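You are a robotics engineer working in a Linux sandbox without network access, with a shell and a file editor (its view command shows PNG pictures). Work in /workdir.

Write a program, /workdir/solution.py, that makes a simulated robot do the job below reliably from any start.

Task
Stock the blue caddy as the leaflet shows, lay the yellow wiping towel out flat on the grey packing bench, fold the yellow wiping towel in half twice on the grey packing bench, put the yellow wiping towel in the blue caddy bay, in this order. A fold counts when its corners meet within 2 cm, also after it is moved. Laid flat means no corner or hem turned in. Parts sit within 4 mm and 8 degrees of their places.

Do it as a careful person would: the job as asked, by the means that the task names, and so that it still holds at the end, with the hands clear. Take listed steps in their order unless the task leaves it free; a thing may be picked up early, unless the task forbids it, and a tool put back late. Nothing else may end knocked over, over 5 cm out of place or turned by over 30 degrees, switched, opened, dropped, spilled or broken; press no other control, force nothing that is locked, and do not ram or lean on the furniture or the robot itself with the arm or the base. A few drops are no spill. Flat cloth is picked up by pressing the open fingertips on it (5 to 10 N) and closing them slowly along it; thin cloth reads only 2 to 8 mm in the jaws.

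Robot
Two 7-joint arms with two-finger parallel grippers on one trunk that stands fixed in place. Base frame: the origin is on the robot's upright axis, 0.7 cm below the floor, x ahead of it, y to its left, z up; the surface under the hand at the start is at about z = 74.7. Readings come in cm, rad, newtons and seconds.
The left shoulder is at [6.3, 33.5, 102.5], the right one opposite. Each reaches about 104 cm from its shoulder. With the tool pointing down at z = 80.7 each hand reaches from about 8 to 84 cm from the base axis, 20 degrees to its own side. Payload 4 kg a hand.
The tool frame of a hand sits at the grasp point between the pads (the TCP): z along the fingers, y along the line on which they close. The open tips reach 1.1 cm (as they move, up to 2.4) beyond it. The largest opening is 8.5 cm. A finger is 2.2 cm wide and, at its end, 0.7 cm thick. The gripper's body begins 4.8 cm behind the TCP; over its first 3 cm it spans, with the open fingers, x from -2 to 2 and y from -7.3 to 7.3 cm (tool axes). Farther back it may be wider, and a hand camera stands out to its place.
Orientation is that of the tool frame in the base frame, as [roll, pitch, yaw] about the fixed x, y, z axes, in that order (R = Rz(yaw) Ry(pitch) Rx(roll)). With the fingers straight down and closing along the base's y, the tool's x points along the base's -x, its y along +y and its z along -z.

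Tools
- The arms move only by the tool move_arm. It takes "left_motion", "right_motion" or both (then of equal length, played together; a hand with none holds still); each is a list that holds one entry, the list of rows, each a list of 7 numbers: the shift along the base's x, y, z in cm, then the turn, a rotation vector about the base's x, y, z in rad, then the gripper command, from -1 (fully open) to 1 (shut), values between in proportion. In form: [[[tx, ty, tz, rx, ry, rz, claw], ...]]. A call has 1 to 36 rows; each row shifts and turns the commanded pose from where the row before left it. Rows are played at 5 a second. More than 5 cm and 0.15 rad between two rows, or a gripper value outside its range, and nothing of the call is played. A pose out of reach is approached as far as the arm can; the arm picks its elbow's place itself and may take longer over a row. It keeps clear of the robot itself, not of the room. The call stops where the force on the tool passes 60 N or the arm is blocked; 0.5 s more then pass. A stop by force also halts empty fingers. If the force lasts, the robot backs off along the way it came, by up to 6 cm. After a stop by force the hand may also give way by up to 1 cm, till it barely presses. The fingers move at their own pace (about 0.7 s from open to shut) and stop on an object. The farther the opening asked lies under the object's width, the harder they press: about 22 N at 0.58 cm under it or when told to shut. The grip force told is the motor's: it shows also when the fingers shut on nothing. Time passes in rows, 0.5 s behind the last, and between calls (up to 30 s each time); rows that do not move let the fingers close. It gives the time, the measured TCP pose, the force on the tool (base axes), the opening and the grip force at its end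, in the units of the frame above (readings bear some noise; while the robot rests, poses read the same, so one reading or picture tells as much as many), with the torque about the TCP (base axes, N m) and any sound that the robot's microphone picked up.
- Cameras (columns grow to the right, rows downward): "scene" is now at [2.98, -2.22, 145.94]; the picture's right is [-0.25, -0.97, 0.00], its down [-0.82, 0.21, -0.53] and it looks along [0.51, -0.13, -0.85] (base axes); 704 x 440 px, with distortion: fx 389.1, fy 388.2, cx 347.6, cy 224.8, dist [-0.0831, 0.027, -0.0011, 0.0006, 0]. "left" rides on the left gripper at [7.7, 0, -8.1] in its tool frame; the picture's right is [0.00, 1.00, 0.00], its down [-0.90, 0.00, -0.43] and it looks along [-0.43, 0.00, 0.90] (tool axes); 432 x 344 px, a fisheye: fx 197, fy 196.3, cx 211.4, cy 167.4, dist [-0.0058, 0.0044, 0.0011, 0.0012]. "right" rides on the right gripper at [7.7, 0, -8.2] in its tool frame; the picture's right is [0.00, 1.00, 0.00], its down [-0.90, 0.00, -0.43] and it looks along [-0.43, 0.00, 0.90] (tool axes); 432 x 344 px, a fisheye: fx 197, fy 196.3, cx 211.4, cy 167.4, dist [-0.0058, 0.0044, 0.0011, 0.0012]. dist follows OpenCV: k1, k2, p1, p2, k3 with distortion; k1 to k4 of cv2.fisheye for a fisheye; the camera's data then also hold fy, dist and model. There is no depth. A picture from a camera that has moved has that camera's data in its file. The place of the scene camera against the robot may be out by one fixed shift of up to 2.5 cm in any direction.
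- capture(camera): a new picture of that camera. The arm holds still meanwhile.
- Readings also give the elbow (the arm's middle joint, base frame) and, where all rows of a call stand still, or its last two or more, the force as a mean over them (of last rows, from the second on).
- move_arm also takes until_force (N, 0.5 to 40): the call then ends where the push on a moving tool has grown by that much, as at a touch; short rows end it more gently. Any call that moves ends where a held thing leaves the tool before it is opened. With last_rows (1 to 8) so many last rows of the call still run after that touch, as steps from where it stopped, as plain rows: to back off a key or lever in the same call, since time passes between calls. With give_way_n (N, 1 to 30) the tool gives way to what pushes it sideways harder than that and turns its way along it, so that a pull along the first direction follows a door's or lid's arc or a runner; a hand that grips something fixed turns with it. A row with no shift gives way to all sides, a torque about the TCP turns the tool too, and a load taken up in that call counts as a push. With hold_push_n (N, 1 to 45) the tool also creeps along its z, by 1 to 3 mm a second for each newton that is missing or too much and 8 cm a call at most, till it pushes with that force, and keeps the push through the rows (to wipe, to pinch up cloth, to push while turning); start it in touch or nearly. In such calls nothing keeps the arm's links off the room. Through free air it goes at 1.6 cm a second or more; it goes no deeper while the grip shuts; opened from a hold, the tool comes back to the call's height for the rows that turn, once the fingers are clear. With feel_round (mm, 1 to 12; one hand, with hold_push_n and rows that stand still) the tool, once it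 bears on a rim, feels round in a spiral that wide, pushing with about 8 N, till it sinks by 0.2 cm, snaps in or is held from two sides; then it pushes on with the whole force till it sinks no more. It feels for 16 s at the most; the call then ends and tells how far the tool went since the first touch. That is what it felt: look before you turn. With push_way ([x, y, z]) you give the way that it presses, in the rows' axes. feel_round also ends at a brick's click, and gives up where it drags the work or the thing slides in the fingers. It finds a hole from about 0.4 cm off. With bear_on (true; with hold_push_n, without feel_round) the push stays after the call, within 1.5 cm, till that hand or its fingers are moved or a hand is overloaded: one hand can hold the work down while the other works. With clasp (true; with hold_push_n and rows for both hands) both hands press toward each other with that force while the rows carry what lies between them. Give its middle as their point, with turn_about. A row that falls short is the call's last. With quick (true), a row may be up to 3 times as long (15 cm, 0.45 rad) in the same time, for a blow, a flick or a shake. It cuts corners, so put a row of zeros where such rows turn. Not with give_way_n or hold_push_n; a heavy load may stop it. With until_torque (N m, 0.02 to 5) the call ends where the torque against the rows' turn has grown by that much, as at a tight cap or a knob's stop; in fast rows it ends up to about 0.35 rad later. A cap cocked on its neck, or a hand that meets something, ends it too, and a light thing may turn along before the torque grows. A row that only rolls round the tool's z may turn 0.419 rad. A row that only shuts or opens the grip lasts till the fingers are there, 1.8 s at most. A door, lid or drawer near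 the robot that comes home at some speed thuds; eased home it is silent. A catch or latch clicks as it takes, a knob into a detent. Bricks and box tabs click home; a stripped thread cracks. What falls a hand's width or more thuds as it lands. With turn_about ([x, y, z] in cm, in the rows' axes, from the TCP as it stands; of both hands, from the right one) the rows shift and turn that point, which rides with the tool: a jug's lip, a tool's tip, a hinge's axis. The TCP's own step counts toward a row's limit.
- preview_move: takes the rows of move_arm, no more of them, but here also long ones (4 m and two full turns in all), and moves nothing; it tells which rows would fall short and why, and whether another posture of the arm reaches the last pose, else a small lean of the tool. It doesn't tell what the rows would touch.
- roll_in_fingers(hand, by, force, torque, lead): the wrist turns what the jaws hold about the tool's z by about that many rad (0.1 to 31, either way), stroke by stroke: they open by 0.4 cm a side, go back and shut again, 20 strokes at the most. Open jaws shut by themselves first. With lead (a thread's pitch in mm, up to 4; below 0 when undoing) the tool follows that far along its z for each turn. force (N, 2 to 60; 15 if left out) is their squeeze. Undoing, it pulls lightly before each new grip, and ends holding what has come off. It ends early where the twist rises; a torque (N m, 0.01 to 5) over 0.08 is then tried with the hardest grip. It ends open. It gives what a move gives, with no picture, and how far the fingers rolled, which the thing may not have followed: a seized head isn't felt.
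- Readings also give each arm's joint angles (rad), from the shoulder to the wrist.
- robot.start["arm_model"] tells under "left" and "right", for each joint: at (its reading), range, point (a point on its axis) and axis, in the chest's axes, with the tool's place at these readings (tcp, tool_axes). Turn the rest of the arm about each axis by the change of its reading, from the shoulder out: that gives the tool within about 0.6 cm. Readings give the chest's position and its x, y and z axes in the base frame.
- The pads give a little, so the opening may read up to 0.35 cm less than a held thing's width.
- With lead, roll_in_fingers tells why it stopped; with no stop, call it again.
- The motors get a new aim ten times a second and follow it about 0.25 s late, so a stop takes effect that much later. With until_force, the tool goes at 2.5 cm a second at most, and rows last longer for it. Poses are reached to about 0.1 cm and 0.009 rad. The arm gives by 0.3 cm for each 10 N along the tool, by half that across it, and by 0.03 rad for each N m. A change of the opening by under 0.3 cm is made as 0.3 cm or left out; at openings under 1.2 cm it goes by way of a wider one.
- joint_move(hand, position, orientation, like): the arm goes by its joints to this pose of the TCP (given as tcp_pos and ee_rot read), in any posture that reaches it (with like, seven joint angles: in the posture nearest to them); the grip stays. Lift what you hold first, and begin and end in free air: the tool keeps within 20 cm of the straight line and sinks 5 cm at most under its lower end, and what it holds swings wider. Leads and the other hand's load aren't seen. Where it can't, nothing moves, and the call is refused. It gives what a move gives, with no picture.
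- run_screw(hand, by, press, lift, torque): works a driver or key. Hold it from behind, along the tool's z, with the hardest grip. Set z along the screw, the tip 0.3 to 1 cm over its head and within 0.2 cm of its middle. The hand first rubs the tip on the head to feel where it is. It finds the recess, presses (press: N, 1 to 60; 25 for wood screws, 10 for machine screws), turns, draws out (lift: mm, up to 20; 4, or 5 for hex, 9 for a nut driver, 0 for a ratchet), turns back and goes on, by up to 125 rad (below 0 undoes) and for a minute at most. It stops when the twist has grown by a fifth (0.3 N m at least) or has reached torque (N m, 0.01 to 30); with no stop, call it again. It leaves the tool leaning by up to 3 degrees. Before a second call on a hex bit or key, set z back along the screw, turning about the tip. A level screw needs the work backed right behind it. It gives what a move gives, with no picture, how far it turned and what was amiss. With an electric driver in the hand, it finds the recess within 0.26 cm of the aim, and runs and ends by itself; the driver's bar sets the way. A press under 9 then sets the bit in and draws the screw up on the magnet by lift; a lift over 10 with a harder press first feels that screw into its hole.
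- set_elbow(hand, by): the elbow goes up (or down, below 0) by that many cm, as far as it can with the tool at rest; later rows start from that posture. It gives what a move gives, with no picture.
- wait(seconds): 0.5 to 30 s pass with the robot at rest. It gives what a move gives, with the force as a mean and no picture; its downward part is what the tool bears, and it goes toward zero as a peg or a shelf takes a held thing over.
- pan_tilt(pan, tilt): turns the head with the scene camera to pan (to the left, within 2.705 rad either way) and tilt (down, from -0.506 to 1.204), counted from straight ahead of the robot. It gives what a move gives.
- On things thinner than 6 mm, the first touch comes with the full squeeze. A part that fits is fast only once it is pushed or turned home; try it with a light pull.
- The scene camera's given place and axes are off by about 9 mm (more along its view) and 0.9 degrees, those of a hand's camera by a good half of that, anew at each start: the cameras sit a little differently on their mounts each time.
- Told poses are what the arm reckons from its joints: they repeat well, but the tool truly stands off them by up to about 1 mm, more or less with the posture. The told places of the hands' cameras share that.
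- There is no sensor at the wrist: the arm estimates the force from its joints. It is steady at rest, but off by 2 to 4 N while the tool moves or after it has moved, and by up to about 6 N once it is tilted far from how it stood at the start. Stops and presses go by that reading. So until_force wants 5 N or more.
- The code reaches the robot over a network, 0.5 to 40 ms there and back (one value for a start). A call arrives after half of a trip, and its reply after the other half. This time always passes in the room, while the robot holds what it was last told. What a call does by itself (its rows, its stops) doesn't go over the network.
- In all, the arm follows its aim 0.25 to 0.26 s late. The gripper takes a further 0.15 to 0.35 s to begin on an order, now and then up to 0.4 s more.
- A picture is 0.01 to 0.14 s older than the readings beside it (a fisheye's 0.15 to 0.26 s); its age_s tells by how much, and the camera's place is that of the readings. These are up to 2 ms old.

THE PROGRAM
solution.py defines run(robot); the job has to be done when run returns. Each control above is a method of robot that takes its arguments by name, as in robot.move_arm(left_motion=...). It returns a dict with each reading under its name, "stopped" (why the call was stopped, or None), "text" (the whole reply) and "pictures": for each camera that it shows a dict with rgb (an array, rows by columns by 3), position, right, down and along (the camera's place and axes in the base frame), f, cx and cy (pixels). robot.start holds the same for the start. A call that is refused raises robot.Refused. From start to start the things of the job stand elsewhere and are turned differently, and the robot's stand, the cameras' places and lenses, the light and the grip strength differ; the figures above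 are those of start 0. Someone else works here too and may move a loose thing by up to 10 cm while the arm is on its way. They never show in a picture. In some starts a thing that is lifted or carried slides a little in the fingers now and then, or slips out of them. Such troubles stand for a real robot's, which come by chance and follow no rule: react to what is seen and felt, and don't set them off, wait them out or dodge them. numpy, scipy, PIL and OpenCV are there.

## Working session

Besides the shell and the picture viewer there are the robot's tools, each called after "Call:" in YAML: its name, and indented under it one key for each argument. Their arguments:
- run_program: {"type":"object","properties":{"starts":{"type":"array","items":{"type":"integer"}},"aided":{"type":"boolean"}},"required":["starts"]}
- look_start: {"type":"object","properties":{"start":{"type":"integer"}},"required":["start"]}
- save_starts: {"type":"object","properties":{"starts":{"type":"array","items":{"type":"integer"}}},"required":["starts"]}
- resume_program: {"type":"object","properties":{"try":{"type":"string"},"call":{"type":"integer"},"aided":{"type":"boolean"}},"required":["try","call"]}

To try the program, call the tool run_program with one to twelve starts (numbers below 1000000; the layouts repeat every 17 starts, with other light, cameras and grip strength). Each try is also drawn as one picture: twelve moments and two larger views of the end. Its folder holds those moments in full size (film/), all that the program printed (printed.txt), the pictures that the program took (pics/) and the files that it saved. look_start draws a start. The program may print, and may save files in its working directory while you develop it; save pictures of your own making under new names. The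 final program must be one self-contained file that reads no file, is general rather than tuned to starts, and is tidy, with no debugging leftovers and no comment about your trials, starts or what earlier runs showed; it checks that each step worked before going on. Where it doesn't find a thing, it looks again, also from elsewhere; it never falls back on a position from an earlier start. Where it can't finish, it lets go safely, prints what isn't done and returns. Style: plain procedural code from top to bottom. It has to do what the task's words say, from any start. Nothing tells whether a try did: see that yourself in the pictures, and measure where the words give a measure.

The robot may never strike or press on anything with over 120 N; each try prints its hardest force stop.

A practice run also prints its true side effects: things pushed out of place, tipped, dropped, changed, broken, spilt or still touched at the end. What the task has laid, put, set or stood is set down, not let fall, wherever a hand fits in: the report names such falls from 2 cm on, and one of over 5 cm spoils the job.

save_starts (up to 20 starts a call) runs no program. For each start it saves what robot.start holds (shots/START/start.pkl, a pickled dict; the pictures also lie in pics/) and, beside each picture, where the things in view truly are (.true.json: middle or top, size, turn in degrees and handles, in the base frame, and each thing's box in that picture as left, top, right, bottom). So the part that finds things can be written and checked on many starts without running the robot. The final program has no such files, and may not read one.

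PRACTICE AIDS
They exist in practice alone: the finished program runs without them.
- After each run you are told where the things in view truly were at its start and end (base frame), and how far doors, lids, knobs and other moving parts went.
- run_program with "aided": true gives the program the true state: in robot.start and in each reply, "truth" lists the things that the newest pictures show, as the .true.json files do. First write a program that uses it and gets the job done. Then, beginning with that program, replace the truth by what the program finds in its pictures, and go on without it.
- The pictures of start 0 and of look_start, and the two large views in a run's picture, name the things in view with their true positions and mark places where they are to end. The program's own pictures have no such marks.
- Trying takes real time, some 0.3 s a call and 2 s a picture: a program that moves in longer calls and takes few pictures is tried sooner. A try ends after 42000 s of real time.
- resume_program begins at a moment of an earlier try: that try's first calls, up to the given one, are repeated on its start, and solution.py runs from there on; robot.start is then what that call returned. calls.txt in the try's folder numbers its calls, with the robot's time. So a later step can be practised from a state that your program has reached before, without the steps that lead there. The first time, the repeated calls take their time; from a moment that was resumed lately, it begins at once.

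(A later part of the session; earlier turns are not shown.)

```bash
cd /workdir && cat src/p3*.py src/p4*.py
```

```text
# ----------------------------------------------------------------- cameras

def make_view(camera, picture):
    """A picture with its colours scaled to the grey of the room, and its lens."""
    rgb = picture["rgb"].astype(np.float32) + 4.0
    view = {key: picture[key] for key in ("f", "fy", "cx", "cy")}
    view.update(camera=camera, dist=[float(k) for k in picture["dist"]],
                told_position=np.array(picture["position"], float),
                told_axes=np.array([picture[key] for key in ("right", "down", "along")], float))
    view["clear"] = unobstructed(view, rgb.shape[:2])
    pixels = cv2.blur(rgb, (5, 5))[view["clear"] > 0][::7]
    grey = np.ones(3)
    for limit in (0.25, 0.15):
        scaled = pixels / grey
        plain = pixels[np.ptp(scaled, axis=1) < limit * scaled.max(1)]
        if len(plain) > 50:
            grey = np.median(plain[plain[:, 1] >= np.percentile(plain[:, 1], 40)], 0)
    view["rgb"] = rgb / grey.astype(np.float32)
    return view


def look(camera):
    return make_view(camera, S["robot"].capture(camera=camera)["pictures"][camera])


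def camera_pose(view):
    """Place and axes (rows) in the bench frame, corrected for the camera's mount."""
    mount = S["mount"][view["camera"]]
    position = view["told_position"] + mount[:3] @ view["told_axes"]
    return to_bench(position), turn(mount[3:]) @ view["told_axes"] @ S["axes"]


def project(view, points):
    position, axes = camera_pose(view)
    points = np.asarray(points)
    kind = np.float32 if points.dtype == np.float32 else float
    c = (points - position.astype(kind)) @ axes.T.astype(kind)
    x, y, z = c[..., 0], c[..., 1], c[..., 2]
    k = view["dist"]
    if view["camera"] == "scene":
        z = np.maximum(z, 1.0)
        x, y = x / z, y / z
        r2 = x * x + y * y
        scale = 1 + r2 * (k[0] + r2 * (k[1] + r2 * k[4]))
        x, y = (x * scale + 2 * k[2] * x * y + k[3] * (r2 + 2 * x * x),
                y * scale + 2 * k[3] * x * y + k[2] * (r2 + 2 * y * y))
    else:
        r = np.sqrt(x * x + y * y) + 1e-6
        t = np.arctan2(r, z)
        t2 = t * t
        scale = t * (1 + t2 * (k[0] + t2 * (k[1] + t2 * (k[2] + t2 * k[3])))) / r
        x, y = x * scale, y * scale
    return np.stack([view["cx"] + view["f"] * x, view["cy"] + view["fy"] * y], -1)


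def sample(image, pixels):
    """Bilinear values of an image at an array of pixel positions; 0 outside it."""
    flat = pixels.reshape(-1, 2).astype(np.float32)
    padded = np.zeros((len(flat) // 1024 * 1024 + 1024, 2), np.float32)
    padded[:len(flat)] = np.clip(flat, -9, 9999)
    values = cv2.remap(image, padded.reshape(-1, 1024, 2), None, cv2.INTER_LINEAR)
    values = values.reshape((-1,) + image.shape[2:])[:len(flat)]
    return values.reshape(pixels.shape[:-1] + image.shape[2:])


def unobstructed(view, shape):
    """1 where the picture shows neither the lens's rim nor one of the hands or arms."""
    clear = np.zeros(shape, np.uint8)
    clear[3:-3, 3:-3] = 1
    if view["camera"] != "scene":
        rows, columns = np.indices(shape)
        clear[np.hypot(columns - view["cx"], rows - view["cy"]) > 207] = 0
    position, axes = camera_pose(view)
    for hand in HANDS:
        p, R = pose(hand)
        blocks = hand_blocks(opening(hand))
        for block in blocks[:FINGER_BLOCKS] if hand == view["camera"] else blocks:
            corners = p + block @ R.T
            if np.min(unit(corners - position) @ axes[2]) > -0.3:
                pixels = project(view, (corners[:, None] + corners[None]).reshape(-1, 3) / 2)
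                cv2.fillConvexPoly(clear, cv2.convexHull(np.clip(pixels, -3000, 3000).astype(np.int32)), 0)
        joints = arm_frames(hand, joint_angles(hand))[2]
        for middle in np.linspace(joints[:-1], joints[1:], 8).reshape(-1, 3) if view["camera"] == "scene" else ():
            if unit(middle - position) @ axes[2] > 0.4:
                outline = middle + ARM_RADIUS * circle(12) @ np.linalg.svd([middle - position])[2][1:]
                cv2.fillConvexPoly(clear, np.clip(project(view, outline), -3000, 3000).astype(np.int32), 0)
    return cv2.erode(clear, np.ones((7, 7), np.uint8)).astype(np.float32)


def in_sight(view, pixels):
    return sample(view["clear"], pixels) > 0.9


def project_edges(view, points, tangents):
    """Pixels of points on edges, and the unit normals of the edges in the picture."""
    pixels = project(view, points)
    along = unit(project(view, points + 0.05 * tangents) - pixels)
    return pixels, np.stack([along[..., 1], -along[..., 0]], -1)


def edge_offsets(view, pixels, normals, reach):
    """How far along each normal the nearest strong edge lies, and its strength."""
    steps = np.arange(-reach - 1.5, reach + 1.6, 0.5)
    line = pixels[:, None] + steps[:, None] * normals[:, None]
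    side = normals[:, None, ::-1] * [1, -1]
    profile = np.sqrt(sum(sample(view["rgb"], line + k * side) for k in (-1, 0, 1)) / 3)
    slope = length(profile[:, 4:] - profile[:, :-4])
    steps = steps[2:-2]
    peak = (slope[:, 1:-1] >= slope[:, :-2]) & (slope[:, 1:-1] > slope[:, 2:])
    merit = peak * np.sqrt(slope[:, 1:-1]) * np.exp(-0.5 * (steps[1:-1] / reach) ** 2)
    rows, best = np.arange(len(pixels)), merit.argmax(1) + 1
    before, at, after = slope[rows, best - 1], slope[rows, best], slope[rows, best + 1]
    shift = np.clip((before - after) / (2 * (before - 2 * at + after) - 1e-9), -0.5, 0.5)
    return steps[best] + 0.5 * shift, at * peak[rows, best - 1]


def fit_edges(views, edges, spread, reaches):
    """Fit parameters, starting from zero, so that a model's edges lie on the pictures'.

    edges(parameters, view) gives pixels, normals and which of them can be seen;
    spread is how far each parameter is expected to be from zero.  Returns the
    parameters, their standard errors and the share of edge points that matched.
    """
    spread = np.asarray(spread, float)
    x = np.zeros(len(spread))
    for reach in reaches:
        slopes, offsets, strengths = [], [], []
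        for view in views:
            pixels, normals, seen = edges(x * spread, view)
            seen = seen & in_sight(view, pixels)
            moved = [edges((x + 0.01 * e) * spread, view)[0] for e in np.eye(len(x))]
            slopes.append(np.sum((np.array(moved) - pixels) * normals, -1).T[seen] / 0.01)
            offset, strength = edge_offsets(view, pixels[seen], normals[seen], reach)
            offsets.append(offset)
            strengths.append(np.clip(strength / 0.08, 0, 1) ** 2)
        slope, offset, strength = np.vstack(slopes), np.hstack(offsets), np.hstack(strengths)
        step = np.zeros(len(x))
        for scale in reach * vec(1.0, 0.6, 0.4, 0.25, 0.2):
            weight = strength / (1 + ((offset - slope @ step) / scale) ** 2) ** 2
            information = slope.T @ (weight[:, None] * slope) + np.eye(len(x))
            step = np.linalg.solve(information, slope.T @ (weight * offset) - x)
        x += step
    matched = np.sum((np.abs(offset - slope @ step) < 0.7) & (strength > 0.1)) / (len(offset) + 5)
    return x * spread, np.sqrt(np.diag(np.linalg.inv(information))) * spread, matched


def colour_map(view, colour):
    """How well each pixel has a colour, from 0 to 1."""
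    if colour not in view:
        red, red_spread, green, green_spread, darkest, brightest = COLOURS[colour]
        rgb = cv2.GaussianBlur(view["rgb"], (0, 0), 0.9)
        share, bright = rgb / rgb.sum(-1, keepdims=True), rgb.max(-1)
        off = ((share[..., 0] - red) / red_spread) ** 2 + ((share[..., 1] - green) / green_spread) ** 2
        off += ((bright - np.clip(bright, darkest, brightest)) / 0.08) ** 2
        view[colour] = 1 / (1 + (off / 2) ** 3)
    return view[colour]


def edge_map(view):
    """Per pixel, the direction of the edge there (as a doubled angle), long where it is distinct."""
    if "edges" not in view:
        smooth = cv2.GaussianBlur(np.sqrt(view["rgb"]), (0, 0), 0.9)
        dy, dx = np.gradient(smooth, axis=(0, 1))
        tensor = np.stack([dx * dx - dy * dy, 2 * dx * dy, dx * dx + dy * dy], -1).sum(2)
        tensor = cv2.GaussianBlur(tensor, (0, 0), 0.9)
        floor = 4 * np.median(tensor[..., 2][view["clear"] > 0]) + 1e-4
        view["edges"] = (tensor[..., :2] / (tensor[..., 2:] + floor)).astype(np.float32)
    return view["edges"]


def edge_strength(view, pixels, normals):
    """How clearly an edge with the given normal runs through each pixel, from -1 to 1."""
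    edge, nx, ny = sample(edge_map(view), pixels), normals[..., 0], normals[..., 1]
    return edge[..., 0] * (nx * nx - ny * ny) + edge[..., 1] * 2 * nx * ny


def colour_at(views, points, colour):
    """How well the views agree that points have a colour, and how many of them see each."""
    total = count = 0
    for view in views:
        pixels = project(view, points.astype(np.float32))
        seen = in_sight(view, pixels)
        total, count = total + seen * sample(colour_map(view, colour), pixels), count + seen
    return (total / np.maximum(count, 1)).astype(np.float32), count


# ---------------------------------------------------------------- the room

LEAFLET_HEIGHT, WALL_GAP = 28.0, 1.0


def own_axes(points, place):
    """Points in the axes of something flat that lies at (x, y, yaw)."""
    return (points - vec(place[0], place[1], 0)) @ yawed(place[2])


def on_caddy(points, place=None):
    place = S["caddy"] if place is None else place
    return np.asarray(points, float) @ yawed(place[2]).T + vec(place[0], place[1], 0)


def seat(name):
    return on_caddy([*HOLES[name][:2], CADDY_FLOOR])


def beyond(*excesses):
    """Distance from a solid, given by how much points exceed it along perpendicular ways."""
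    return np.sqrt(sum(np.maximum(e, 0) ** 2 for e in excesses)) + np.minimum(np.maximum.reduce(excesses), 0)


def part_distance(points, name, foot, axis):
    z, r = part_shape(name)[:2]
    along = (points - foot) @ axis
    out = np.sqrt(np.maximum(np.sum((points - foot) ** 2, -1) - along ** 2, 0))
    wide = np.flatnonzero(r > 0.75 * r.max())
    low, high = max(wide[0] - 1, 0), min(wide[-1] + 1, len(z) - 1)
    belly = beyond(out - r.max(), z[low] - along, along - (z[high] + z[wide[-1]]) / 2)
    return np.minimum(belly, beyond(out - r[1:-1].min(), -along, along - z[-1]))


def loose_distance(points, without=None):
    """Distance of points from the caddy, the stand and the parts."""
    x, y, z = np.moveaxis(own_axes(points, S["caddy"]), -1, 0)
    outline = beyond(np.abs(x) - CADDY_HALF[0], np.abs(y) - CADDY_HALF[1])
    nearest = np.minimum(beyond(np.abs(outline + 0.25) - 0.25, z - CADDY_RIM),
                         beyond(np.maximum(outline, INSERT_FRONT - x), z - INSERT_TOP))
    if S["stand"] is not None:
        x, y, z = np.moveaxis(own_axes(points, S["stand"]), -1, 0)
        nearest = np.minimum(nearest, beyond(np.abs(x) - STAND_HALF[0], np.abs(y) - STAND_HALF[1], z - STAND_TOP))
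    for name, (foot, axis) in S["parts"].items():
        if name != without:
            nearest = np.minimum(nearest, part_distance(points, name, foot, axis))
    return nearest


def room_distance(points, without=None):
    """Distance of points from everything known but the towel; large ones are cut off."""
    x, y, z = np.moveaxis(points, -1, 0)
    nearest = np.minimum.reduce([beyond(z, S["front"] - x), S["wall"] - y, beyond(S["back"] - x, z - LEAFLET_HEIGHT)]
                                + [length(points - middle) - radius for middle, radius in S["heaps"]])
    low = z < TALLEST + 7
    nearest[low] = np.minimum(nearest[low], loose_distance(points[low], without))
    return nearest


def unhidden(view, points, without=None, first=0.5):
    """Whether nothing known stands between the camera and each point."""
    rays = unit(camera_pose(view)[0] - points)
    return loose_distance(points[:, None] + rays[:, None] * np.arange(first, 20, 0.5)[:, None], without).min(1) > 0.1


def match_plan(views, middle, half, height, cell, yaws, plan):
    """Where a flat pattern lies within half of middle: (x, y, yaw) and a score up to 1.

    plan(x, y) gives, for each colour, weights over the pattern's own axes.
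    """
    steps = np.arange(-half - 22, half + 22.01, cell)
    ground = grid(middle[0] + steps, middle[1] + steps, [height])[:, :, 0]
    patch = np.arange(-22, 22.01, cell)
    patch = grid(patch, patch, [0])[:, :, 0]
    maps = {}
    for colour in plan(patch[..., 0], patch[..., 1]):
        agreed, count = colour_at(views, ground, colour)
        maps[colour] = ((2 * agreed - 1) * (count > 0)).astype(np.float32)
    best = None, -np.inf
    for yaw in yaws:
        local = own_axes(patch, (0, 0, yaw))
        weights = plan(local[..., 0], local[..., 1])
        score = sum(cv2.matchTemplate(maps[c], w.astype(np.float32), cv2.TM_CCORR) for c, w in weights.items())
        score /= sum(np.abs(w).sum() for w in weights.values())
        i, j = np.unravel_index(score.argmax(), score.shape)
        if score[i, j] > best[1]:
            best = vec(middle[0] - half + i * cell, middle[1] - half + j * cell, yaw), score[i, j]
    return best


def caddy_plan(x, y):
    outline = np.maximum(np.abs(x) - CADDY_HALF[0], np.abs(y) - CADDY_HALF[1])
    insert, around = (outline < -0.5) & (x > INSERT_FRONT), (outline > 0.5) & (outline < 3)
    for hole_x, hole_y, radius in HOLES.values():
        insert &= np.hypot(x - hole_x, y - hole_y) > radius + 0.2
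    blue = (outline < 0) & ~insert
    return {"blue": blue * np.where(x > INSERT_FRONT, 3.0, 1.0) - 2.0 * around - 2.0 * insert,
            "insert": 1.0 * insert - 1.0 * (around & (x > INSERT_FRONT))}


def stand_plan(x, y):
    outline = np.maximum(np.abs(x) - STAND_HALF[0], np.abs(y) - STAND_HALF[1])
    return {"wood": 1.0 * (outline < 0) - 1.0 * ((outline > 0) & (outline < 2))}


def caddy_edges(view, place, cache):
    """The caddy's holes and rim in a picture."""
    a = np.arange(20) * np.pi / 10
    t = np.linspace(-0.92, 0.92, 16)
    points = [np.c_[x + r * np.cos(a), y + r * np.sin(a), INSERT_TOP + 0 * a] for x, y, r in HOLES.values()]
    tangents = [np.c_[-np.sin(a), np.cos(a), 0 * a]] * len(HOLES)
    lines = [(0, INSERT_FRONT, INSERT_TOP)] + [(k, s * CADDY_HALF[k], CADDY_RIM) for k in (0, 1) for s in (-1, 1)]
    for k, at, height in lines:
        points.append(np.eye(3)[k] * at + np.outer(t * CADDY_HALF[1 - k], np.eye(3)[1 - k]) + UP * height)
        tangents.append(np.tile(np.eye(3)[1 - k], (len(t), 1)))
    points = on_caddy(np.vstack(points), place)
    if id(view) not in cache:
        camera = own_axes(camera_pose(view)[0], place)
        far_sides = [True] + [camera[k] / at < 1 for k, at, _ in lines[1:]]
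        distinct = np.r_[[True] * (len(a) * len(HOLES)), np.repeat(far_sides, len(t))]
        cache[id(view)] = distinct & unhidden(view, points + 0.15 * UP)
    return (*project_edges(view, points, np.vstack(tangents) @ yawed(place[2]).T), cache[id(view)])


def shift_frame(by):
    """Move the bench frame by (x, y, z, yaw)."""
    S["origin"], S["axes"] = to_base(by[:3]), S["axes"] @ yawed(by[3])


def calibrate(views, frame_spread, mount_spread, reaches):
    """Fit the bench frame and one camera's mount to the caddy as the views show it."""
    camera = views[0]["camera"]
    origin, axes, mount, cache = S["origin"], S["axes"], S["mount"][camera], {}

    def edges(x, view):
        S.update(origin=origin, axes=axes)
        shift_frame(x[:4])
        S["mount"][camera] = mount + x[4:]
        return caddy_edges(view, S["caddy"], cache)

    spread = np.r_[frame_spread * vec(1, 1, 1, 0.04), mount_spread * vec(1, 1, 1.6, 0.02, 0.02, 0.02)]
    x, _, matched = fit_edges(views, edges, spread, reaches)
    edges(x, views[0])
    return matched


def park(hand):
    """Put an empty hand where it hides nothing and hinders nothing."""
    rise(hand)
    if hand == "left":
        travel(hand, [tip_pose(hand, vec(-6, 10, 27.6), tool_down(150))], twist=1.0)
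    else:
        travel(hand, [(to_bench([48, -42, S["origin"][2] + 34]), S["axes"].T @ tool_down(170))], twist=0.7)


def tour(stops):
    """Left-hand pictures from those of the (x, y, z, yaw, lean) that have room and are within reach."""
    views = []
    for x, y, z, yaw, lean in stops:
        R = tool_down(yaw, lean)
        stop = tip_pose("left", vec(x, y, z - PAD * abs(R[2, 0])) + tip_reach(0.0) * R[:, 2], R)
        q, ease = best_posture("left", [stop])
        if ease > 0 and min(hand_room([stop]), ball_room(arm_balls("left", q), other_arm("left"))) > 1.0:
            travel("left", [stop])
            views.append(look("left"))
    return views


def find_caddy():
    """Put the bench frame roughly under the caddy, from the head's camera."""
    pan, tilt = S["reading"]["head pan, tilt"]
    for look_round in (0.0, 0.5, -0.5):
        if look_round:
            command("pan_tilt", pan=pan + look_round, tilt=tilt)
        place, score = match_plan([look("scene")], (50, 10), 55, 2.0, 0.5, np.radians(np.arange(-39, 40, 3)), caddy_plan)
        if score > 0.3:
            shift_frame(vec(place[0], place[1], 0, place[2]))
            return
    raise Trouble("the blue caddy is not to be seen")


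def measure_frame():
    """Look at the caddy from several sides; this fixes the bench frame and the left camera's mount."""
    glide({"left": [tip_pose("left", vec(-3, 0, 25.6), pose("left")[1])]})
    for yaw in (180, 165, 195, 150):
        views = tour([(-1, 0, 26, yaw, 0)])
        place, _ = match_plan(views, (0, 0), 15, 2.5, 0.4, np.radians(np.arange(-180, 180, 1.5)), caddy_plan)
        shift_frame(vec(place[0], place[1], 0, place[2]))
        if calibrate(views, 1.0, 0.3, (6, 4, 3, 2)) > 0.55:
            break
    else:
        raise Trouble("the caddy's holes are not to be seen")
    for stop in ((4, 0, 15, 180, 12), (8, 0, 12, 180, -20), (8, -2, 12, 130, -10), (10, -1, 12, 90, -20),
                 (8, -3, 12, 90, 20), (9, -1, 12, 50, 0)):
        views += tour([stop])
        if calibrate(views, 1.0, 0.3, (6, 4, 3, 2)) < 0.55 or calibrate(views[-1:], 1e-4, 1e-4, (2,)) < 0.5:
            return False
    return calibrate(views, 0.5, 0.5, (2, 1.5)) > 0.55


def aim_head():
    """Turn the head to the caddy and the bench on its right, and fit its camera's place to the caddy."""
    way = to_base(vec(0, -16, 0)) - look("scene")["told_position"]
    command("pan_tilt", pan=float(heading(way)), tilt=float(min(np.arctan2(-way[2], length(way[:2])), 1.2)))
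    command("wait", seconds=0.5)
    view = look("scene")
    place, _ = match_plan([view], S["caddy"], 8, 2.5, 0.3, [S["caddy"][2]], caddy_plan)
    S["mount"]["scene"][:3] += view["told_axes"] @ S["axes"] @ ((S["caddy"] - place) * [1, 1, 0])
    return calibrate([view], 1e-4, 1.0, (5, 4, 3, 2, 1.5)) > 0.4


def bench_line(views, axis, places, span):
    """The first of the lines across an axis of the bench top that shows as an edge."""
    points = grid(places, np.linspace(*span, 40), [0.0])[:, :, 0]
    points = points[..., [axis, 1 - axis, 2]]
    total = count = 0
    for view in views:
        pixels, normals = project_edges(view, points, np.eye(3)[1 - axis])
        seen = in_sight(view, pixels) & unhidden(view, points.reshape(-1, 3)).reshape(pixels.shape[:2])
        total, count = total + (seen * edge_strength(view, pixels, normals)).sum(1), count + seen.sum(1)
    score = total / (count + 20)
    first = np.argmax(score >= 0.7 * score.max())
    return places[first + score[first:first + 8].argmax()]


def measure_bench(views):
    """Find the stand, the bench's front edge, the wall along its left edge and the leaflet's foot."""
    S["stand"], _ = match_plan(views, (5, 15), 25, STAND_TOP, 0.3, np.radians(np.arange(-30, 31, 2)), stand_plan)
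    S["wall"] = bench_line(views, 1, S["stand"][1] + STAND_HALF[1] + np.arange(1, 25, 0.1), (-15, 35)) + WALL_GAP
    S["front"] = bench_line(views, 0, -CADDY_HALF[0] - np.arange(2, 11, 0.1), (-25, 25))
    S["back"] = bench_line(views, 0, CADDY_HALF[0] + np.arange(12, 45, 0.1), (-8, 25)) - 0.8


def refit_caddy(views):
    """Bring the caddy's place up to date; returns whether the views show it there."""
    for reaches in ((3, 2, 1.5), (6, 4, 3, 2, 1.5)):
        place, cache = S["caddy"], {}
        if len(reaches) > 3:
            yaws = place[2] + np.radians(np.arange(-30, 31, 1.5))
            place, _ = match_plan(views, place, 15, 2.5, 0.4, yaws, caddy_plan)
        change, _, matched = fit_edges(views, lambda x, view: caddy_edges(view, place + x, cache),
                                       (0.5, 0.5, 0.02), reaches)
        if matched > 0.5:
            S["caddy"] = place + change
            for name in S["stocked"]:
                S["parts"][name] = seat(name), UP
            return True
    return False
```

```bash
cd /workdir && cat src/p5*.py src/p6*.py
```

```text
# ------------------------------------------------------- finding the parts

FOUND, GONE = 0.2, 0.07


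def part_shape(name):
    """Heights and radii of a part's rims, its faces' outward normals and their colours."""
    z, r = np.array([(0, 0)] + [row[:2] for row in PROFILES[name]], float).T
    return z, r, unit(np.stack([np.diff(z), -np.diff(r)], -1)), [row[2] for row in PROFILES[name]]


def part_height(name):
    return PROFILES[name][-1][0]


def seen_from(view, foot, axis):
    """The camera's distance from and height along a part's axis, and axes that face it."""
    sight = camera_pose(view)[0].astype(foot.dtype) - foot
    height = np.sum(sight * axis, -1, keepdims=True)
    toward = unit(sight - height * axis)
    return np.sum(sight * toward, -1, keepdims=True), height, np.stack([toward, np.cross(axis, toward), axis], -2)


def on_part(name, foot, sight, z, r, cos, sin):
    """Points on a part's surface, and whether the part itself leaves them in sight."""
    away, height, axes = sight
    x, y = np.broadcast_arrays(r * cos + 0 * away, r * sin)
    seen = np.ones(x.shape, bool)
    for rim_z, rim_r, _ in PROFILES[name][:-1]:
        t = (rim_z - z) / (height - z + 1e-5)
        seen &= (t < 0.002) | (t > 1) | ((x + t * (away - x)) ** 2 + (y - t * y) ** 2 > (rim_r - 0.02) ** 2)
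    local = np.stack([x, y, z + 0 * x], -1).astype(foot.dtype)
    return foot[..., None, :] + local @ axes, seen


def part_edges(name, foot, axis, view, fine=True):
    """The outline and creases of a part (or of many poses of it) in a picture."""
    z, r, normal, colour = part_shape(name)
    sight = away, height, axes = seen_from(view, foot, axis)
    rims, sides = [], []
    for k in range(1, len(z) - 1):
        crease = colour[k] != colour[k - 1] or normal[k] @ normal[k - 1] < 0.8
        count = (16 if r[k] < 1.6 else 24) if fine else 8
        rims += [(z[k], r[k], (i + 0.5) * 2 * np.pi / count, *normal[k - 1], *normal[k], crease) for i in range(count)]
        count = int(np.ceil((z[k + 1] - z[k]) / (0.5 if fine else 2.0)))
        rise = (np.arange(count) + 0.5) / max(count, 1)
        sides += [(z[k] + t * (z[k + 1] - z[k]), r[k] + t * (r[k + 1] - r[k]), normal[k, 1] / normal[k, 0], sign)
                  for t in rise for sign in (-1, 1)]
    rim_z, rim_r, angle, out1, up1, out2, up2, crease = np.array(rims, foot.dtype).T
    side_z, side_r, slope, sign = np.array(sides, foot.dtype).T
    lower = out1 * (away * np.cos(angle) - rim_r) + up1 * (height - rim_z) > 0
    upper = out2 * (away * np.cos(angle) - rim_r) + up2 * (height - rim_z) > 0
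    graze = np.clip((side_r - slope * (height - side_z)) / (away + 1e-5), -1, 1)
    cos = np.concatenate([np.cos(angle) + 0 * away, graze], -1)
    sin = np.concatenate([np.sin(angle) + 0 * away, sign * np.sqrt(1 - graze ** 2)], -1)
    points, seen = on_part(name, foot, sight, np.r_[rim_z, side_z], np.r_[rim_r, side_r], cos, sin)
    seen &= np.concatenate([(lower ^ upper) | (lower & (crease > 0)), np.abs(graze) < 0.97], -1)
    round_, taper = np.r_[0 * angle + 1, 0 * slope], np.r_[0 * angle, -slope]
    tangents = np.stack([taper * cos - round_ * sin, taper * sin + round_ * cos, 1 - round_ + 0 * cos], -1) @ axes
    return (*project_edges(view, points, tangents), seen, points)


def part_patches(name, foot, axis, view):
    """Pixels on a part's faces, the colour due at each, and which can be seen."""
    z, r, normal, colour = part_shape(name)
    sight = away, height, _ = seen_from(view, foot, axis)
    rows = [(z[k] + t * (z[k + 1] - z[k]), r[k] + t * (r[k + 1] - r[k]), angle, *normal[k], k)
            for k in range(len(colour)) if np.hypot(z[k + 1] - z[k], r[k + 1] - r[k]) > 0.5
            for t, angle in ((0.3, -0.7), (0.3, 0.7), (0.7, -0.6), (0.7, 0.6))]
    z, r, angle, out, up, face = np.array(rows, foot.dtype).T
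    points, seen = on_part(name, foot, sight, z, r, np.cos(angle), np.sin(angle))
    seen &= out * (away * np.cos(angle) - r) + up * (height - z) > 0.2 * np.hypot(away, height - z)
    return project(view, points), [colour[int(k)] for k in face], seen, points


def pose_scores(name, feet, axes, views, fine=False):
    """For many poses of a part, how well its edges and colours show (each up to 1), and on how many patches."""
    feet, axes = feet.astype(np.float32), axes.astype(np.float32)
    sums = np.zeros((4, len(feet)))
    for view, start in itertools.product(views, range(0, len(feet), 3000)):
        some = slice(start, start + 3000)
        pixels, normals, seen, points = part_edges(name, feet[some], axes[some], view, fine)
        seen &= in_sight(view, pixels)
        if fine:
            seen &= unhidden(view, points.reshape(-1, 3), name).reshape(seen.shape)
        sums[:2, some] += (edge_strength(view, pixels, normals) * seen).sum(1), seen.sum(1)
        pixels, colours, seen, points = part_patches(name, feet[some], axes[some], view)
        seen &= in_sight(view, pixels)
        if fine:
            seen &= unhidden(view, points.reshape(-1, 3), name).reshape(seen.shape)
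        for colour in sorted(set(colours)):
            which = np.array(colours) == colour
            sums[2, some] += (sample(colour_map(view, colour), pixels[:, which]) * seen[:, which]).sum(1)
        sums[3, some] += seen.sum(1)
    return sums[0] / (sums[1] + 12), sums[2] / (sums[3] + 3), sums[3]


def fit_part(name, foot, axis, views, reaches=(4, 2.5, 1.5), shift=0.5, tilt=0.03):
    """Refine a part's pose.  Returns foot, axis, a score and the doubt about its place."""
    half = part_height(name) / 2
    middle, across = foot + half * axis, np.linalg.svd(axis[None])[2][1:]
    free = {id(view): unhidden(view, part_edges(name, foot, axis, view)[3], name) for view in views}

    def moved(x):
        new_axis = unit(axis + x[3:] @ across)
        return middle + x[:3] - half * new_axis, new_axis

    def edges(x, view):
        pixels, normals, seen, _ = part_edges(name, *moved(x), view)
        return pixels, normals, seen & free[id(view)]

    x, error, matched = fit_edges(views, edges, np.r_[shift * np.ones(3), tilt, tilt], reaches)
    foot, axis = moved(x)
    edge, colour, _ = pose_scores(name, foot[None], axis[None], views, fine=True)
    return foot, axis, float(np.sqrt(max(edge[0], 0) * matched) * colour[0]), float(length(error[:2]))


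def over_insert(points):
    local = own_axes(points, S["caddy"])
    return np.all(np.abs(local[..., :2]) < CADDY_HALF, -1) & (local[..., 0] > INSERT_FRONT)


def standing_poses(name, low, high):
    cell = 0.3 if name == "brush" else 0.35
    feet = grid(np.arange(low[0], high[0], cell), np.arange(low[1], high[1], cell), [0.2]).reshape(-1, 3)
    raised = [feet]
    if S["stand"] is not None:
        raised.append(feet[np.all(np.abs(own_axes(feet, S["stand"])[:, :2]) < STAND_HALF, 1)] + UP * (STAND_TOP - 0.2))
    feet = np.vstack(raised + [feet[over_insert(feet)] + UP * (INSERT_TOP - 0.2)])
    return feet, np.tile(UP, (len(feet), 1))


def fallen_poses(name, low, high):
    height, radius = part_height(name), part_shape(name)[1].max()
    spots = grid(np.arange(low[0], high[0], 0.7), np.arange(low[1], high[1], 0.7), [0]).reshape(-1, 3)
    feet, axes = [], []
    for (pitch, lift), yaw in itertools.product(((0.03, 0.2), (0.03, 2.3), (0.35, 0.2), (-0.3, 0.2)), range(0, 360, 15)):
        axis = yawed(np.radians(yaw)) @ vec(np.cos(pitch), 0, np.sin(pitch))
        feet.append(spots + UP * (radius + lift + abs(axis[2]) * height / 2) - axis * height / 2)
        axes.append(np.tile(axis, (len(spots), 1)))
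    return np.vstack(feet).astype(np.float32), np.vstack(axes).astype(np.float32)


def likely_poses(name, feet, axes, views):
    """The poses whose axis runs through space that has the part's colours."""
    z, _, _, colours = part_shape(name)
    low, high = feet.min(0) - [15, 15, 0], feet.max(0) + 15
    low[2], high[2] = 0, 19
    space = grid(*[np.arange(a, b + 0.8, 0.8) for a, b in zip(low, high)])
    votes = np.zeros(len(feet), np.float32)
    for colour in sorted(set(colours) - {"white", "steel"}):
        agreed, count = colour_at(views, space, colour)
        agreed *= count / (count + 0.5)
        for k in np.flatnonzero((np.array(colours) == colour) & (np.diff(z) > 1)):
            for along in (0.75 * z[k] + 0.25 * z[k + 1], 0.25 * z[k] + 0.75 * z[k + 1]):
                cells = np.clip(np.rint((feet + along * axes - low) / 0.8).astype(int), 0, np.array(agreed.shape) - 1)
                votes += agreed[tuple(cells.T)]
    return np.flatnonzero(votes >= 0.6 * votes.max())


def search_part(name, views, low, high, poses=standing_poses):
    """The best fit of a part between two corners of the bench, as fit_part gives it."""
    feet, axes = poses(name, low, high)
    keep = likely_poses(name, feet, axes, views)
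    keep = keep[loose_distance(feet[keep] + axes[keep] * (part_height(name) - 0.8), name) > 0.3]
    feet, axes = feet[keep], axes[keep]
    # From above, an empty hole looks much like the grey brush.
    trust = np.where(over_insert(feet) & (name == "brush"), 0.5, 1.0)
    score = np.prod(pose_scores(name, feet, axes, views)[:2], 0) * trust
    best = None, None, 0.0, np.inf
    for _ in range(4 if len(score) else 0):
        k = score.argmax()
        tilt = 0.03 if poses is standing_poses else 0.15
        foot, axis, merit, doubt = fit_part(name, feet[k].astype(float), axes[k].astype(float), views, tilt=tilt)
        best = max(best, (foot, axis, merit * trust[k], doubt), key=lambda fit: fit[2])
        score[length(feet - feet[k]) < 1.2] = -1
        if best[2] > 0.6:
            break
    return best


def refind(name, views):
    """Fit a part anew within a centimetre of where it was last seen."""
    foot, axis = S["parts"][name]
    steps = np.arange(-1.05, 1.1, 0.15)
    feet = foot + grid(steps, steps, [0]).reshape(-1, 3)
    edge, colour, _ = pose_scores(name, feet, np.tile(axis, (len(feet), 1)), views)
    doubts = (vec(0.2, 0.2, 0.1), 0.01) if axis[2] > 0.995 else (0.2, 0.06)
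    return fit_part(name, feet[np.argmax(edge * (colour + 0.2))], axis, views, (3, 2, 1.5), *doubts)


def is_gone(name, views):
    """Whether the views show the place of a part well, but not the part."""
    foot, axis = S["parts"][name]
    return pose_scores(name, foot[None], axis[None], views, fine=True)[2][0] >= 6 and refind(name, views)[2] < GONE


def place_parts(views, names, right, may_lie):
    """Note where the views show the named parts; those in may_lie are also sought lying."""
    low, high = (S["front"] - 1, right), (S["back"] + 2, S["wall"])
    for name in names:
        best = search_part(name, views, low, high)
        if name in may_lie or best[2] < 1.4 * FOUND:
            best = max(best, search_part(name, views, low, high, fallen_poses), key=lambda fit: fit[2])
        if best[2] > FOUND:
            S["parts"][name] = best[0], (UP if best[1][2] > 0.995 else best[1])


def survey(may_lie=()):
    """Look over the supplies and find the parts that are not yet stocked."""
    rise("left")
    S["parts"] = {name: S["parts"][name] for name in S["stocked"]}
    views = tour([(16, 4, 24, 100, 10), (-6, 4, 24, 90, 10), (-12, 8, 23, 135, 0)])
    refit_caddy(views)
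    if S["stand"] is None:
        measure_bench(views)
    side, near, far = min(S["wall"] - 13, S["stand"][1]), S["front"] + 5, S["back"] - 14
    views += tour([(near, side - 1, 21, 100, -5), (near, side, 21, 180, 0), ((2 * near + far) / 3, side, 21, 180, 0),
                   ((near + 2 * far) / 3, side, 21, 180, -10), (far, side, 21, 180, -25),
                   (far, side - 4, 21, 150, -25), (8, side - 1, 21, 100, -5)])
    place_parts(views, [name for name in HOLES if name not in S["parts"]], -18, may_lie)
    measure_bench(views)
    missing = [name for name in HOLES if name not in S["parts"]]
    if missing:
        views += tour([(far, 0, 21, 180, -25), (far, -25, 21, 180, -30), (-5, -22, 21, 180, 0), (-8, -2, 21, 180, 0)])
        place_parts(views, missing, -45, missing)


# ------------------------------------------------------- stocking the caddy

# For each part: the height above its foot that the fingertips keep clear of, and its width above that.
GRIPS = {
    "hydrometer": (10.6, 3.6), "water bottle": (8.0, 4.8), "grease tub": (3.6, 4.4), "soda bottle": (6.0, 3.9),
    "minus adapter": (3.2, 1.7), "plus adapter": (3.2, 1.7), "fuse tube": (4.2, 2.6), "brush": (5.6, 2.7),
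}


def tipped(axis):
    """The shortest turn from upright to an axis."""
    return turn(unit(np.cross(UP, axis)) * np.arccos(np.clip(axis[2], -1, 1)))


def make_hold(name, lean, aside=0.0):
    """A way of holding a part: its foot and axis in tool axes."""
    lowest, width = GRIPS[name]
    R = tool_down(0, lean)
    middle_of_pads = vec(aside, 0, lowest + PAD * (abs(R[0, 2]) + abs(R[2, 2])))
    return vec(0, 0, tip_reach(width) - PAD) - middle_of_pads @ R, UP @ R


def holding_pose(hold, place, yaw, lift=0.0):
    """The tool pose at which a held part is at, or above, a place (foot, axis)."""
    R = tipped(place[1]) @ tool_down(yaw, np.degrees(np.arctan2(-hold[1][0], -hold[1][2])))
    return place[0] - R @ hold[0] + lift * UP, R


def yaw_options(name, hold, place, gap):
    """Yaws at which the hand, opened by gap, has room round a part, each with a merit up to 1."""
    level = np.degrees(heading(place[1])) % 180
    yaws = np.arange(45, 316, 15) if place[1][2] > 0.95 else (level, level + 180)
    cloud = hand_cloud(GRIPS[name][1] + gap)
    wanted = np.clip(1.0 - 0.15 * cloud[:, 2], 0.7, 2.0)
    poses = [holding_pose(hold, place, yaw) for yaw in yaws]
    room = room_distance(np.array([p + cloud @ R.T for p, R in poses]), name)
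    return [(min(merit, 1.0), yaw) for merit, yaw in zip((room / wanted).min(1), yaws) if merit > 0.3]


def carry_path(name, hold, start, start_yaw, end, end_yaw):
    """Tool poses that take a held part from above one place to above another, no higher than needed."""
    z, r = part_shape(name)[:2]
    core = hold[0] + np.linspace(r.max() / 2, z[-1], 6)[:, None] * hold[1]
    cloud = np.vstack([core, hand_cloud(GRIPS[name][1])])
    girth = np.r_[r.max() * np.ones(len(core)), np.zeros(len(cloud) - len(core))]
    for height, turn_on_the_way in itertools.product((5.5, 8.0, 11.0, 14.0, 17.5), (True, False)):
        first, last = [(vec(*foot[:2], height), axis) for foot, axis in (start, end)]
        halfway = ((first[0] + last[0]) / 2 if turn_on_the_way else last[0]), unit(start[1] + end[1] + 0.01 * UP)
        poses = [holding_pose(hold, first, start_yaw), holding_pose(hold, halfway, (start_yaw + end_yaw) / 2),
                 holding_pose(hold, last, end_yaw)]
        if not turn_on_the_way:
            poses.insert(1, holding_pose(hold, (last[0], start[1]), start_yaw))
        way = [poses[0]] + [step for a, b in zip(poses, poses[1:]) for step in between(a, b, 1.5)]
        room = (room_distance(np.array([p + cloud @ R.T for p, R in way]), name) - girth).min(1)
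        by_wall = np.min(S["wall"] - (poses[0][0] + cloud @ poses[0][1].T)[:, 1] - girth)
        if room.min() > min(1.2, by_wall - 0.1):
            return poses
    return None


def plan_transfer(name, end):
    """How to take a part to a place: hold, yaws at both ends and all tool poses; or None."""
    start, choices = S["parts"][name], []
    upright = start[1][2] > 0.95
    for lean, aside in itertools.product(range(-48, 73, 8), (0.0,) if upright else (0.0, 0.4, -0.4, 0.8, -0.8)):
        hold = make_hold(name, lean, aside)
        if part_distance(hand_cloud(GRIPS[name][1] + 1.6), name, *hold).min() > 0.3:
            for (a, first), (b, last) in itertools.product(yaw_options(name, hold, start, 1.6),
                                                           yaw_options(name, hold, end, 1.0)):
                merit = min(a, b) + 0.4 * (a + b) - 0.004 * abs(lean - 8) - 0.3 * abs(aside)
                choices.append((merit - 0.001 * abs(first - last) - 0.0005 * abs(first - 150), lean, aside, first, last))
    reachable = {}
    for _, lean, aside, first, last in sorted(choices, reverse=True):
        hold = make_hold(name, lean, aside)
        ends = {(lean, first, 0): holding_pose(hold, start, first), (lean, last, 1): holding_pose(hold, end, last)}
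        for key, (p, R) in ends.items():
            if key not in reachable:
                reachable[key] = 3 * (best_posture("left", [(above(p), R), (p, R)])[1] > 1)
        if min(reachable[key] for key in ends) > 0:
            grip, release = ends.values()
            carry = carry_path(name, hold, start, first, end, last)
            poses = [(above(grip[0]), grip[1]), grip] + (carry or []) + [release, (above(release[0]), release[1])]
            if carry and best_posture("left", poses)[1] > 0.5:
                return hold, first, last, poses
            for key in ends:
                reachable[key] -= 1
    return None


def above(p):
    return vec(p[0], p[1], CLEAR_HEIGHT)


def settle(p, R):
    """Go to a pose that is near, exactly."""
    for _ in range(3):
        glide({"left": [(p, R)]}, step=1.5, rest=1)
        if length(pose("left")[0] - p) < 0.06:
            break


def slid_pose(name, views, tilts):
    """The foot and axis with which the held part matches the views best, if it slid along the pads."""
    (p, R), (foot, axis) = pose("left"), S["hold"]
    foot, axis, grip_height = p + R @ foot, R @ axis, GRIPS[name][0] + PAD
    slides = grid(np.arange(-0.8, 0.85, 0.1), np.arange(-2.0, 1.05, 0.1), tilts).reshape(-1, 3)
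    across = np.cross(R[:, 1], axis)
    axes = np.cos(slides[:, 2:]) * axis + np.sin(slides[:, 2:]) * across
    feet = foot + slides[:, :1] * across + (slides[:, 1:2] + grip_height) * axis - grip_height * axes
    edge, colour, _ = pose_scores(name, feet, axes, views)
    best = np.argmax(edge * (colour + 1) / (1 + 0.15 * length(slides * [4, 1, 8])))
    return feet[best], axes[best]


def check_hold(name, tilts=(0.0,)):
    """Look whether the held part has slid in the fingers and the caddy has moved; returns whether either has.

    Tilts can only be told against a plain ground, as the rim of a hole looks like a part's foot.
    """
    views, caddy_was, (p, R) = [look("left"), look("scene")], S["caddy"], pose("left")
    S["parts"][name] = foot, axis = slid_pose(name, views, tilts)
    slid = length((foot - p - R @ S["hold"][0]) * [1, 1, 0.5]) > 0.25
    if slid:
        S["hold"] = (foot - p) @ R, axis @ R
    refit_caddy(views[:1]) or refit_caddy(views)
    del S["parts"][name]
    return slid or length(S["caddy"] - caddy_was) > 0.5


def pick_up(name, hold, yaw, poses):
    """Grip a part after two fresh looks at it, and note how it lies in the fingers."""
    width = GRIPS[name][1]
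    travel("left", poses)
    views = [look("left")]
    gone = [other for other, (foot, _) in S["parts"].items()
            if length(foot - S["parts"][name][0]) < 16 and is_gone(other, views)]
    if gone:
        raise Trouble(f"the {gone[0]} is not where it was")
    clear = part_height(name) - GRIPS[name][0] + 1.0 if S["parts"][name][1][2] > 0.95 else 5.0
    glide({"left": [holding_pose(hold, S["parts"][name], yaw, clear)]}, step=3.0, rest=1)
    views.append(look("left"))
    foot, axis, score, _ = refind(name, views)
    if score < FOUND / 2 or is_gone(name, views[1:]) or length(foot - S["parts"][name][0]) > 1.0:
        raise Trouble(f"the {name} is not where it was")
    S["parts"][name] = place = foot, (UP if axis[2] > 0.999 else axis)
    glide({"left": [(*holding_pose(hold, place, yaw, clear), width + 1.6)]}, rest=2)
    if glide({"left": [holding_pose(hold, place, yaw)]}, step=0.5, until_force=9):
        raise Trouble(f"the fingers met something on their way round the {name}")
    settle(*holding_pose(hold, place, yaw))
    set_jaws(["left"], width + 0.5, 0.0)
    if abs(opening("left") - width) > 0.6:
        raise Trouble(f"the fingers did not get the {name}")
    p, R = pose("left")
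    S["hold"] = (place[0] - p) @ R * [1, 0, 1], unit(place[1] @ R * [1, 0, 1])
    del S["parts"][name]
    shift_hand("left", 2 * UP, step=0.7)


def insert(name, yaw):
    """Lower the held part into its hole, feeling for the hole if the part lands on its rim."""
    hover = INSERT_TOP - CADDY_FLOOR + 0.7
    offsets = [radius * yawed(np.radians(yaw) + 2 * np.pi * k / count)[:, 0]
               for radius, count in ((0.0, 1), (0.18, 6), (0.36, 10)) for k in range(count)]
    tries = 0
    for count in range(24):
        place = seat(name) + offsets[tries % len(offsets)], UP
        settle(*holding_pose(S["hold"], place, yaw, hover))
        p, R = holding_pose(S["hold"], place, yaw)
        glide({"left": [(p - 0.8 * UP, R)]}, step=0.25, until_force=6)
        if pose("left")[0][2] < p[2] + 0.9:
            return
        shift_hand("left", UP * max(p[2] + hover - pose("left")[0][2], 0.7))
        tries = 0 if count % 3 == 0 and check_hold(name) else tries + 1
    raise Trouble(f"the {name} does not go into its hole")


def let_go(width):
    """Open the left hand just enough, take it up and open it fully."""
    S["hold"] = None
    set_jaws(["left"], width)
    shift_hand("left", 3 * UP, step=1.0)
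    rise("left")
    set_jaws(["left"], WIDEST)


def set_down(name, place, yaw):
    glide({"left": [holding_pose(S["hold"], place, yaw, 2.5)]}, step=2.0)
    glide({"left": [holding_pose(S["hold"], place, yaw, -1.0)]}, step=0.25, until_force=6)
    S["parts"][name] = place
    let_go(GRIPS[name][1] + 1.0)


def free_spots(name):
    """Places in the caddy's bay and on the bench behind it that have room for a part, the best first."""
    spots = on_caddy([(x, y, CADDY_FLOOR) for x in (-6, -9) for y in (0, -4, 4)] + [(27, 0, 0), (27, -8, 0)])
    room = room_distance(spots + 4 * UP, name)
    return [spot for spot, free in zip(spots, room) if free > 6]


def transfer(name):
    """Take a part to its hole or, if the hand cannot, to where it can be gripped better."""
    ends = [(seat(name), UP)] + [(spot, UP) for spot in free_spots(name)[:1]]
    if S["parts"][name][1][2] < 0.95:
        axis, radius = yawed(S["caddy"][2]) @ vec(0, -1, 0), part_shape(name)[1].max()
        ends += [(spot + radius * UP - part_height(name) / 2 * axis, axis) for spot in free_spots(name)[:1]]
    for end in ends:
        plan = plan_transfer(name, end)
        if plan:
            break
    else:
        raise Trouble(f"there is no room to grip the {name}")
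    hold, first, last, poses = plan
    pick_up(name, hold, first, poses)
    glide({"left": poses[2:-2]}, step=3.0, rest=1)
    if poses[-3][0][2] > poses[-2][0][2] + 6:
        check_hold(name)
        end = (seat(name), UP) if end is ends[0] else end
        glide({"left": [holding_pose(S["hold"], end, last, lift) for lift in (poses[-3][0][2] - poses[-2][0][2], 5)]},
              step=2.0, rest=1)
    check_hold(name)
    if over_insert(end[0]):
        insert(name, last)
        S["parts"][name] = seat(name), UP
        let_go(GRIPS[name][1] + 1.0)
    else:
        set_down(name, end, last)


def is_seated(name):
    """Whether a fresh look shows a part at the bottom of its hole."""
    if length(S["parts"][name][0] - seat(name)) > 1.0:
        return False
    views = [look("left"), look("scene")]
    refit_caddy(views)
    foot, axis, score, _ = fit_part(name, seat(name), UP, views, shift=vec(0.1, 0.1, 0.5), tilt=0.02)
    return score > GONE and abs(foot[2] - CADDY_FLOOR) < 0.6 and axis[2] > 0.99


def free_left_hand(name):
    """After trouble: stand whatever is still held in a free place, and take the hand up."""
    if S["hold"] is None or opening("left") < 0.8:
        let_go(min(opening("left") + 1.0, WIDEST))
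        return
    yaw = np.degrees(heading(pose("left")[1][:, 1])) - 90
    try:
        place = (free_spots(name) or [on_caddy([-6, 0, CADDY_FLOOR])])[0], UP
        over = holding_pose(S["hold"], place, yaw, TALLEST + 1)
        rise("left", over[0][2])
        glide({"left": [over]}, step=3.0)
        check_hold(name)
        set_down(name, place, yaw)
    except Trouble:
        shift_hand("left", -UP * pose("left")[0][2], step=0.4, until_force=6)
        let_go(opening("left") + 1.0)


def stock_part(name):
    """Bring a part into its hole, with fresh tries after any trouble; returns whether it is there."""
    for _ in range(7):
        try:
            if name not in S["parts"]:
                raise Trouble(f"the {name} is not to be seen")
            if not is_seated(name):
                transfer(name)
                if not is_seated(name):
                    continue
            S["stocked"].append(name)
            return True
        except Trouble as trouble:
            print(f"{name}: {trouble}; looking again")
            free_left_hand(name)
            survey([name])
    return False
```

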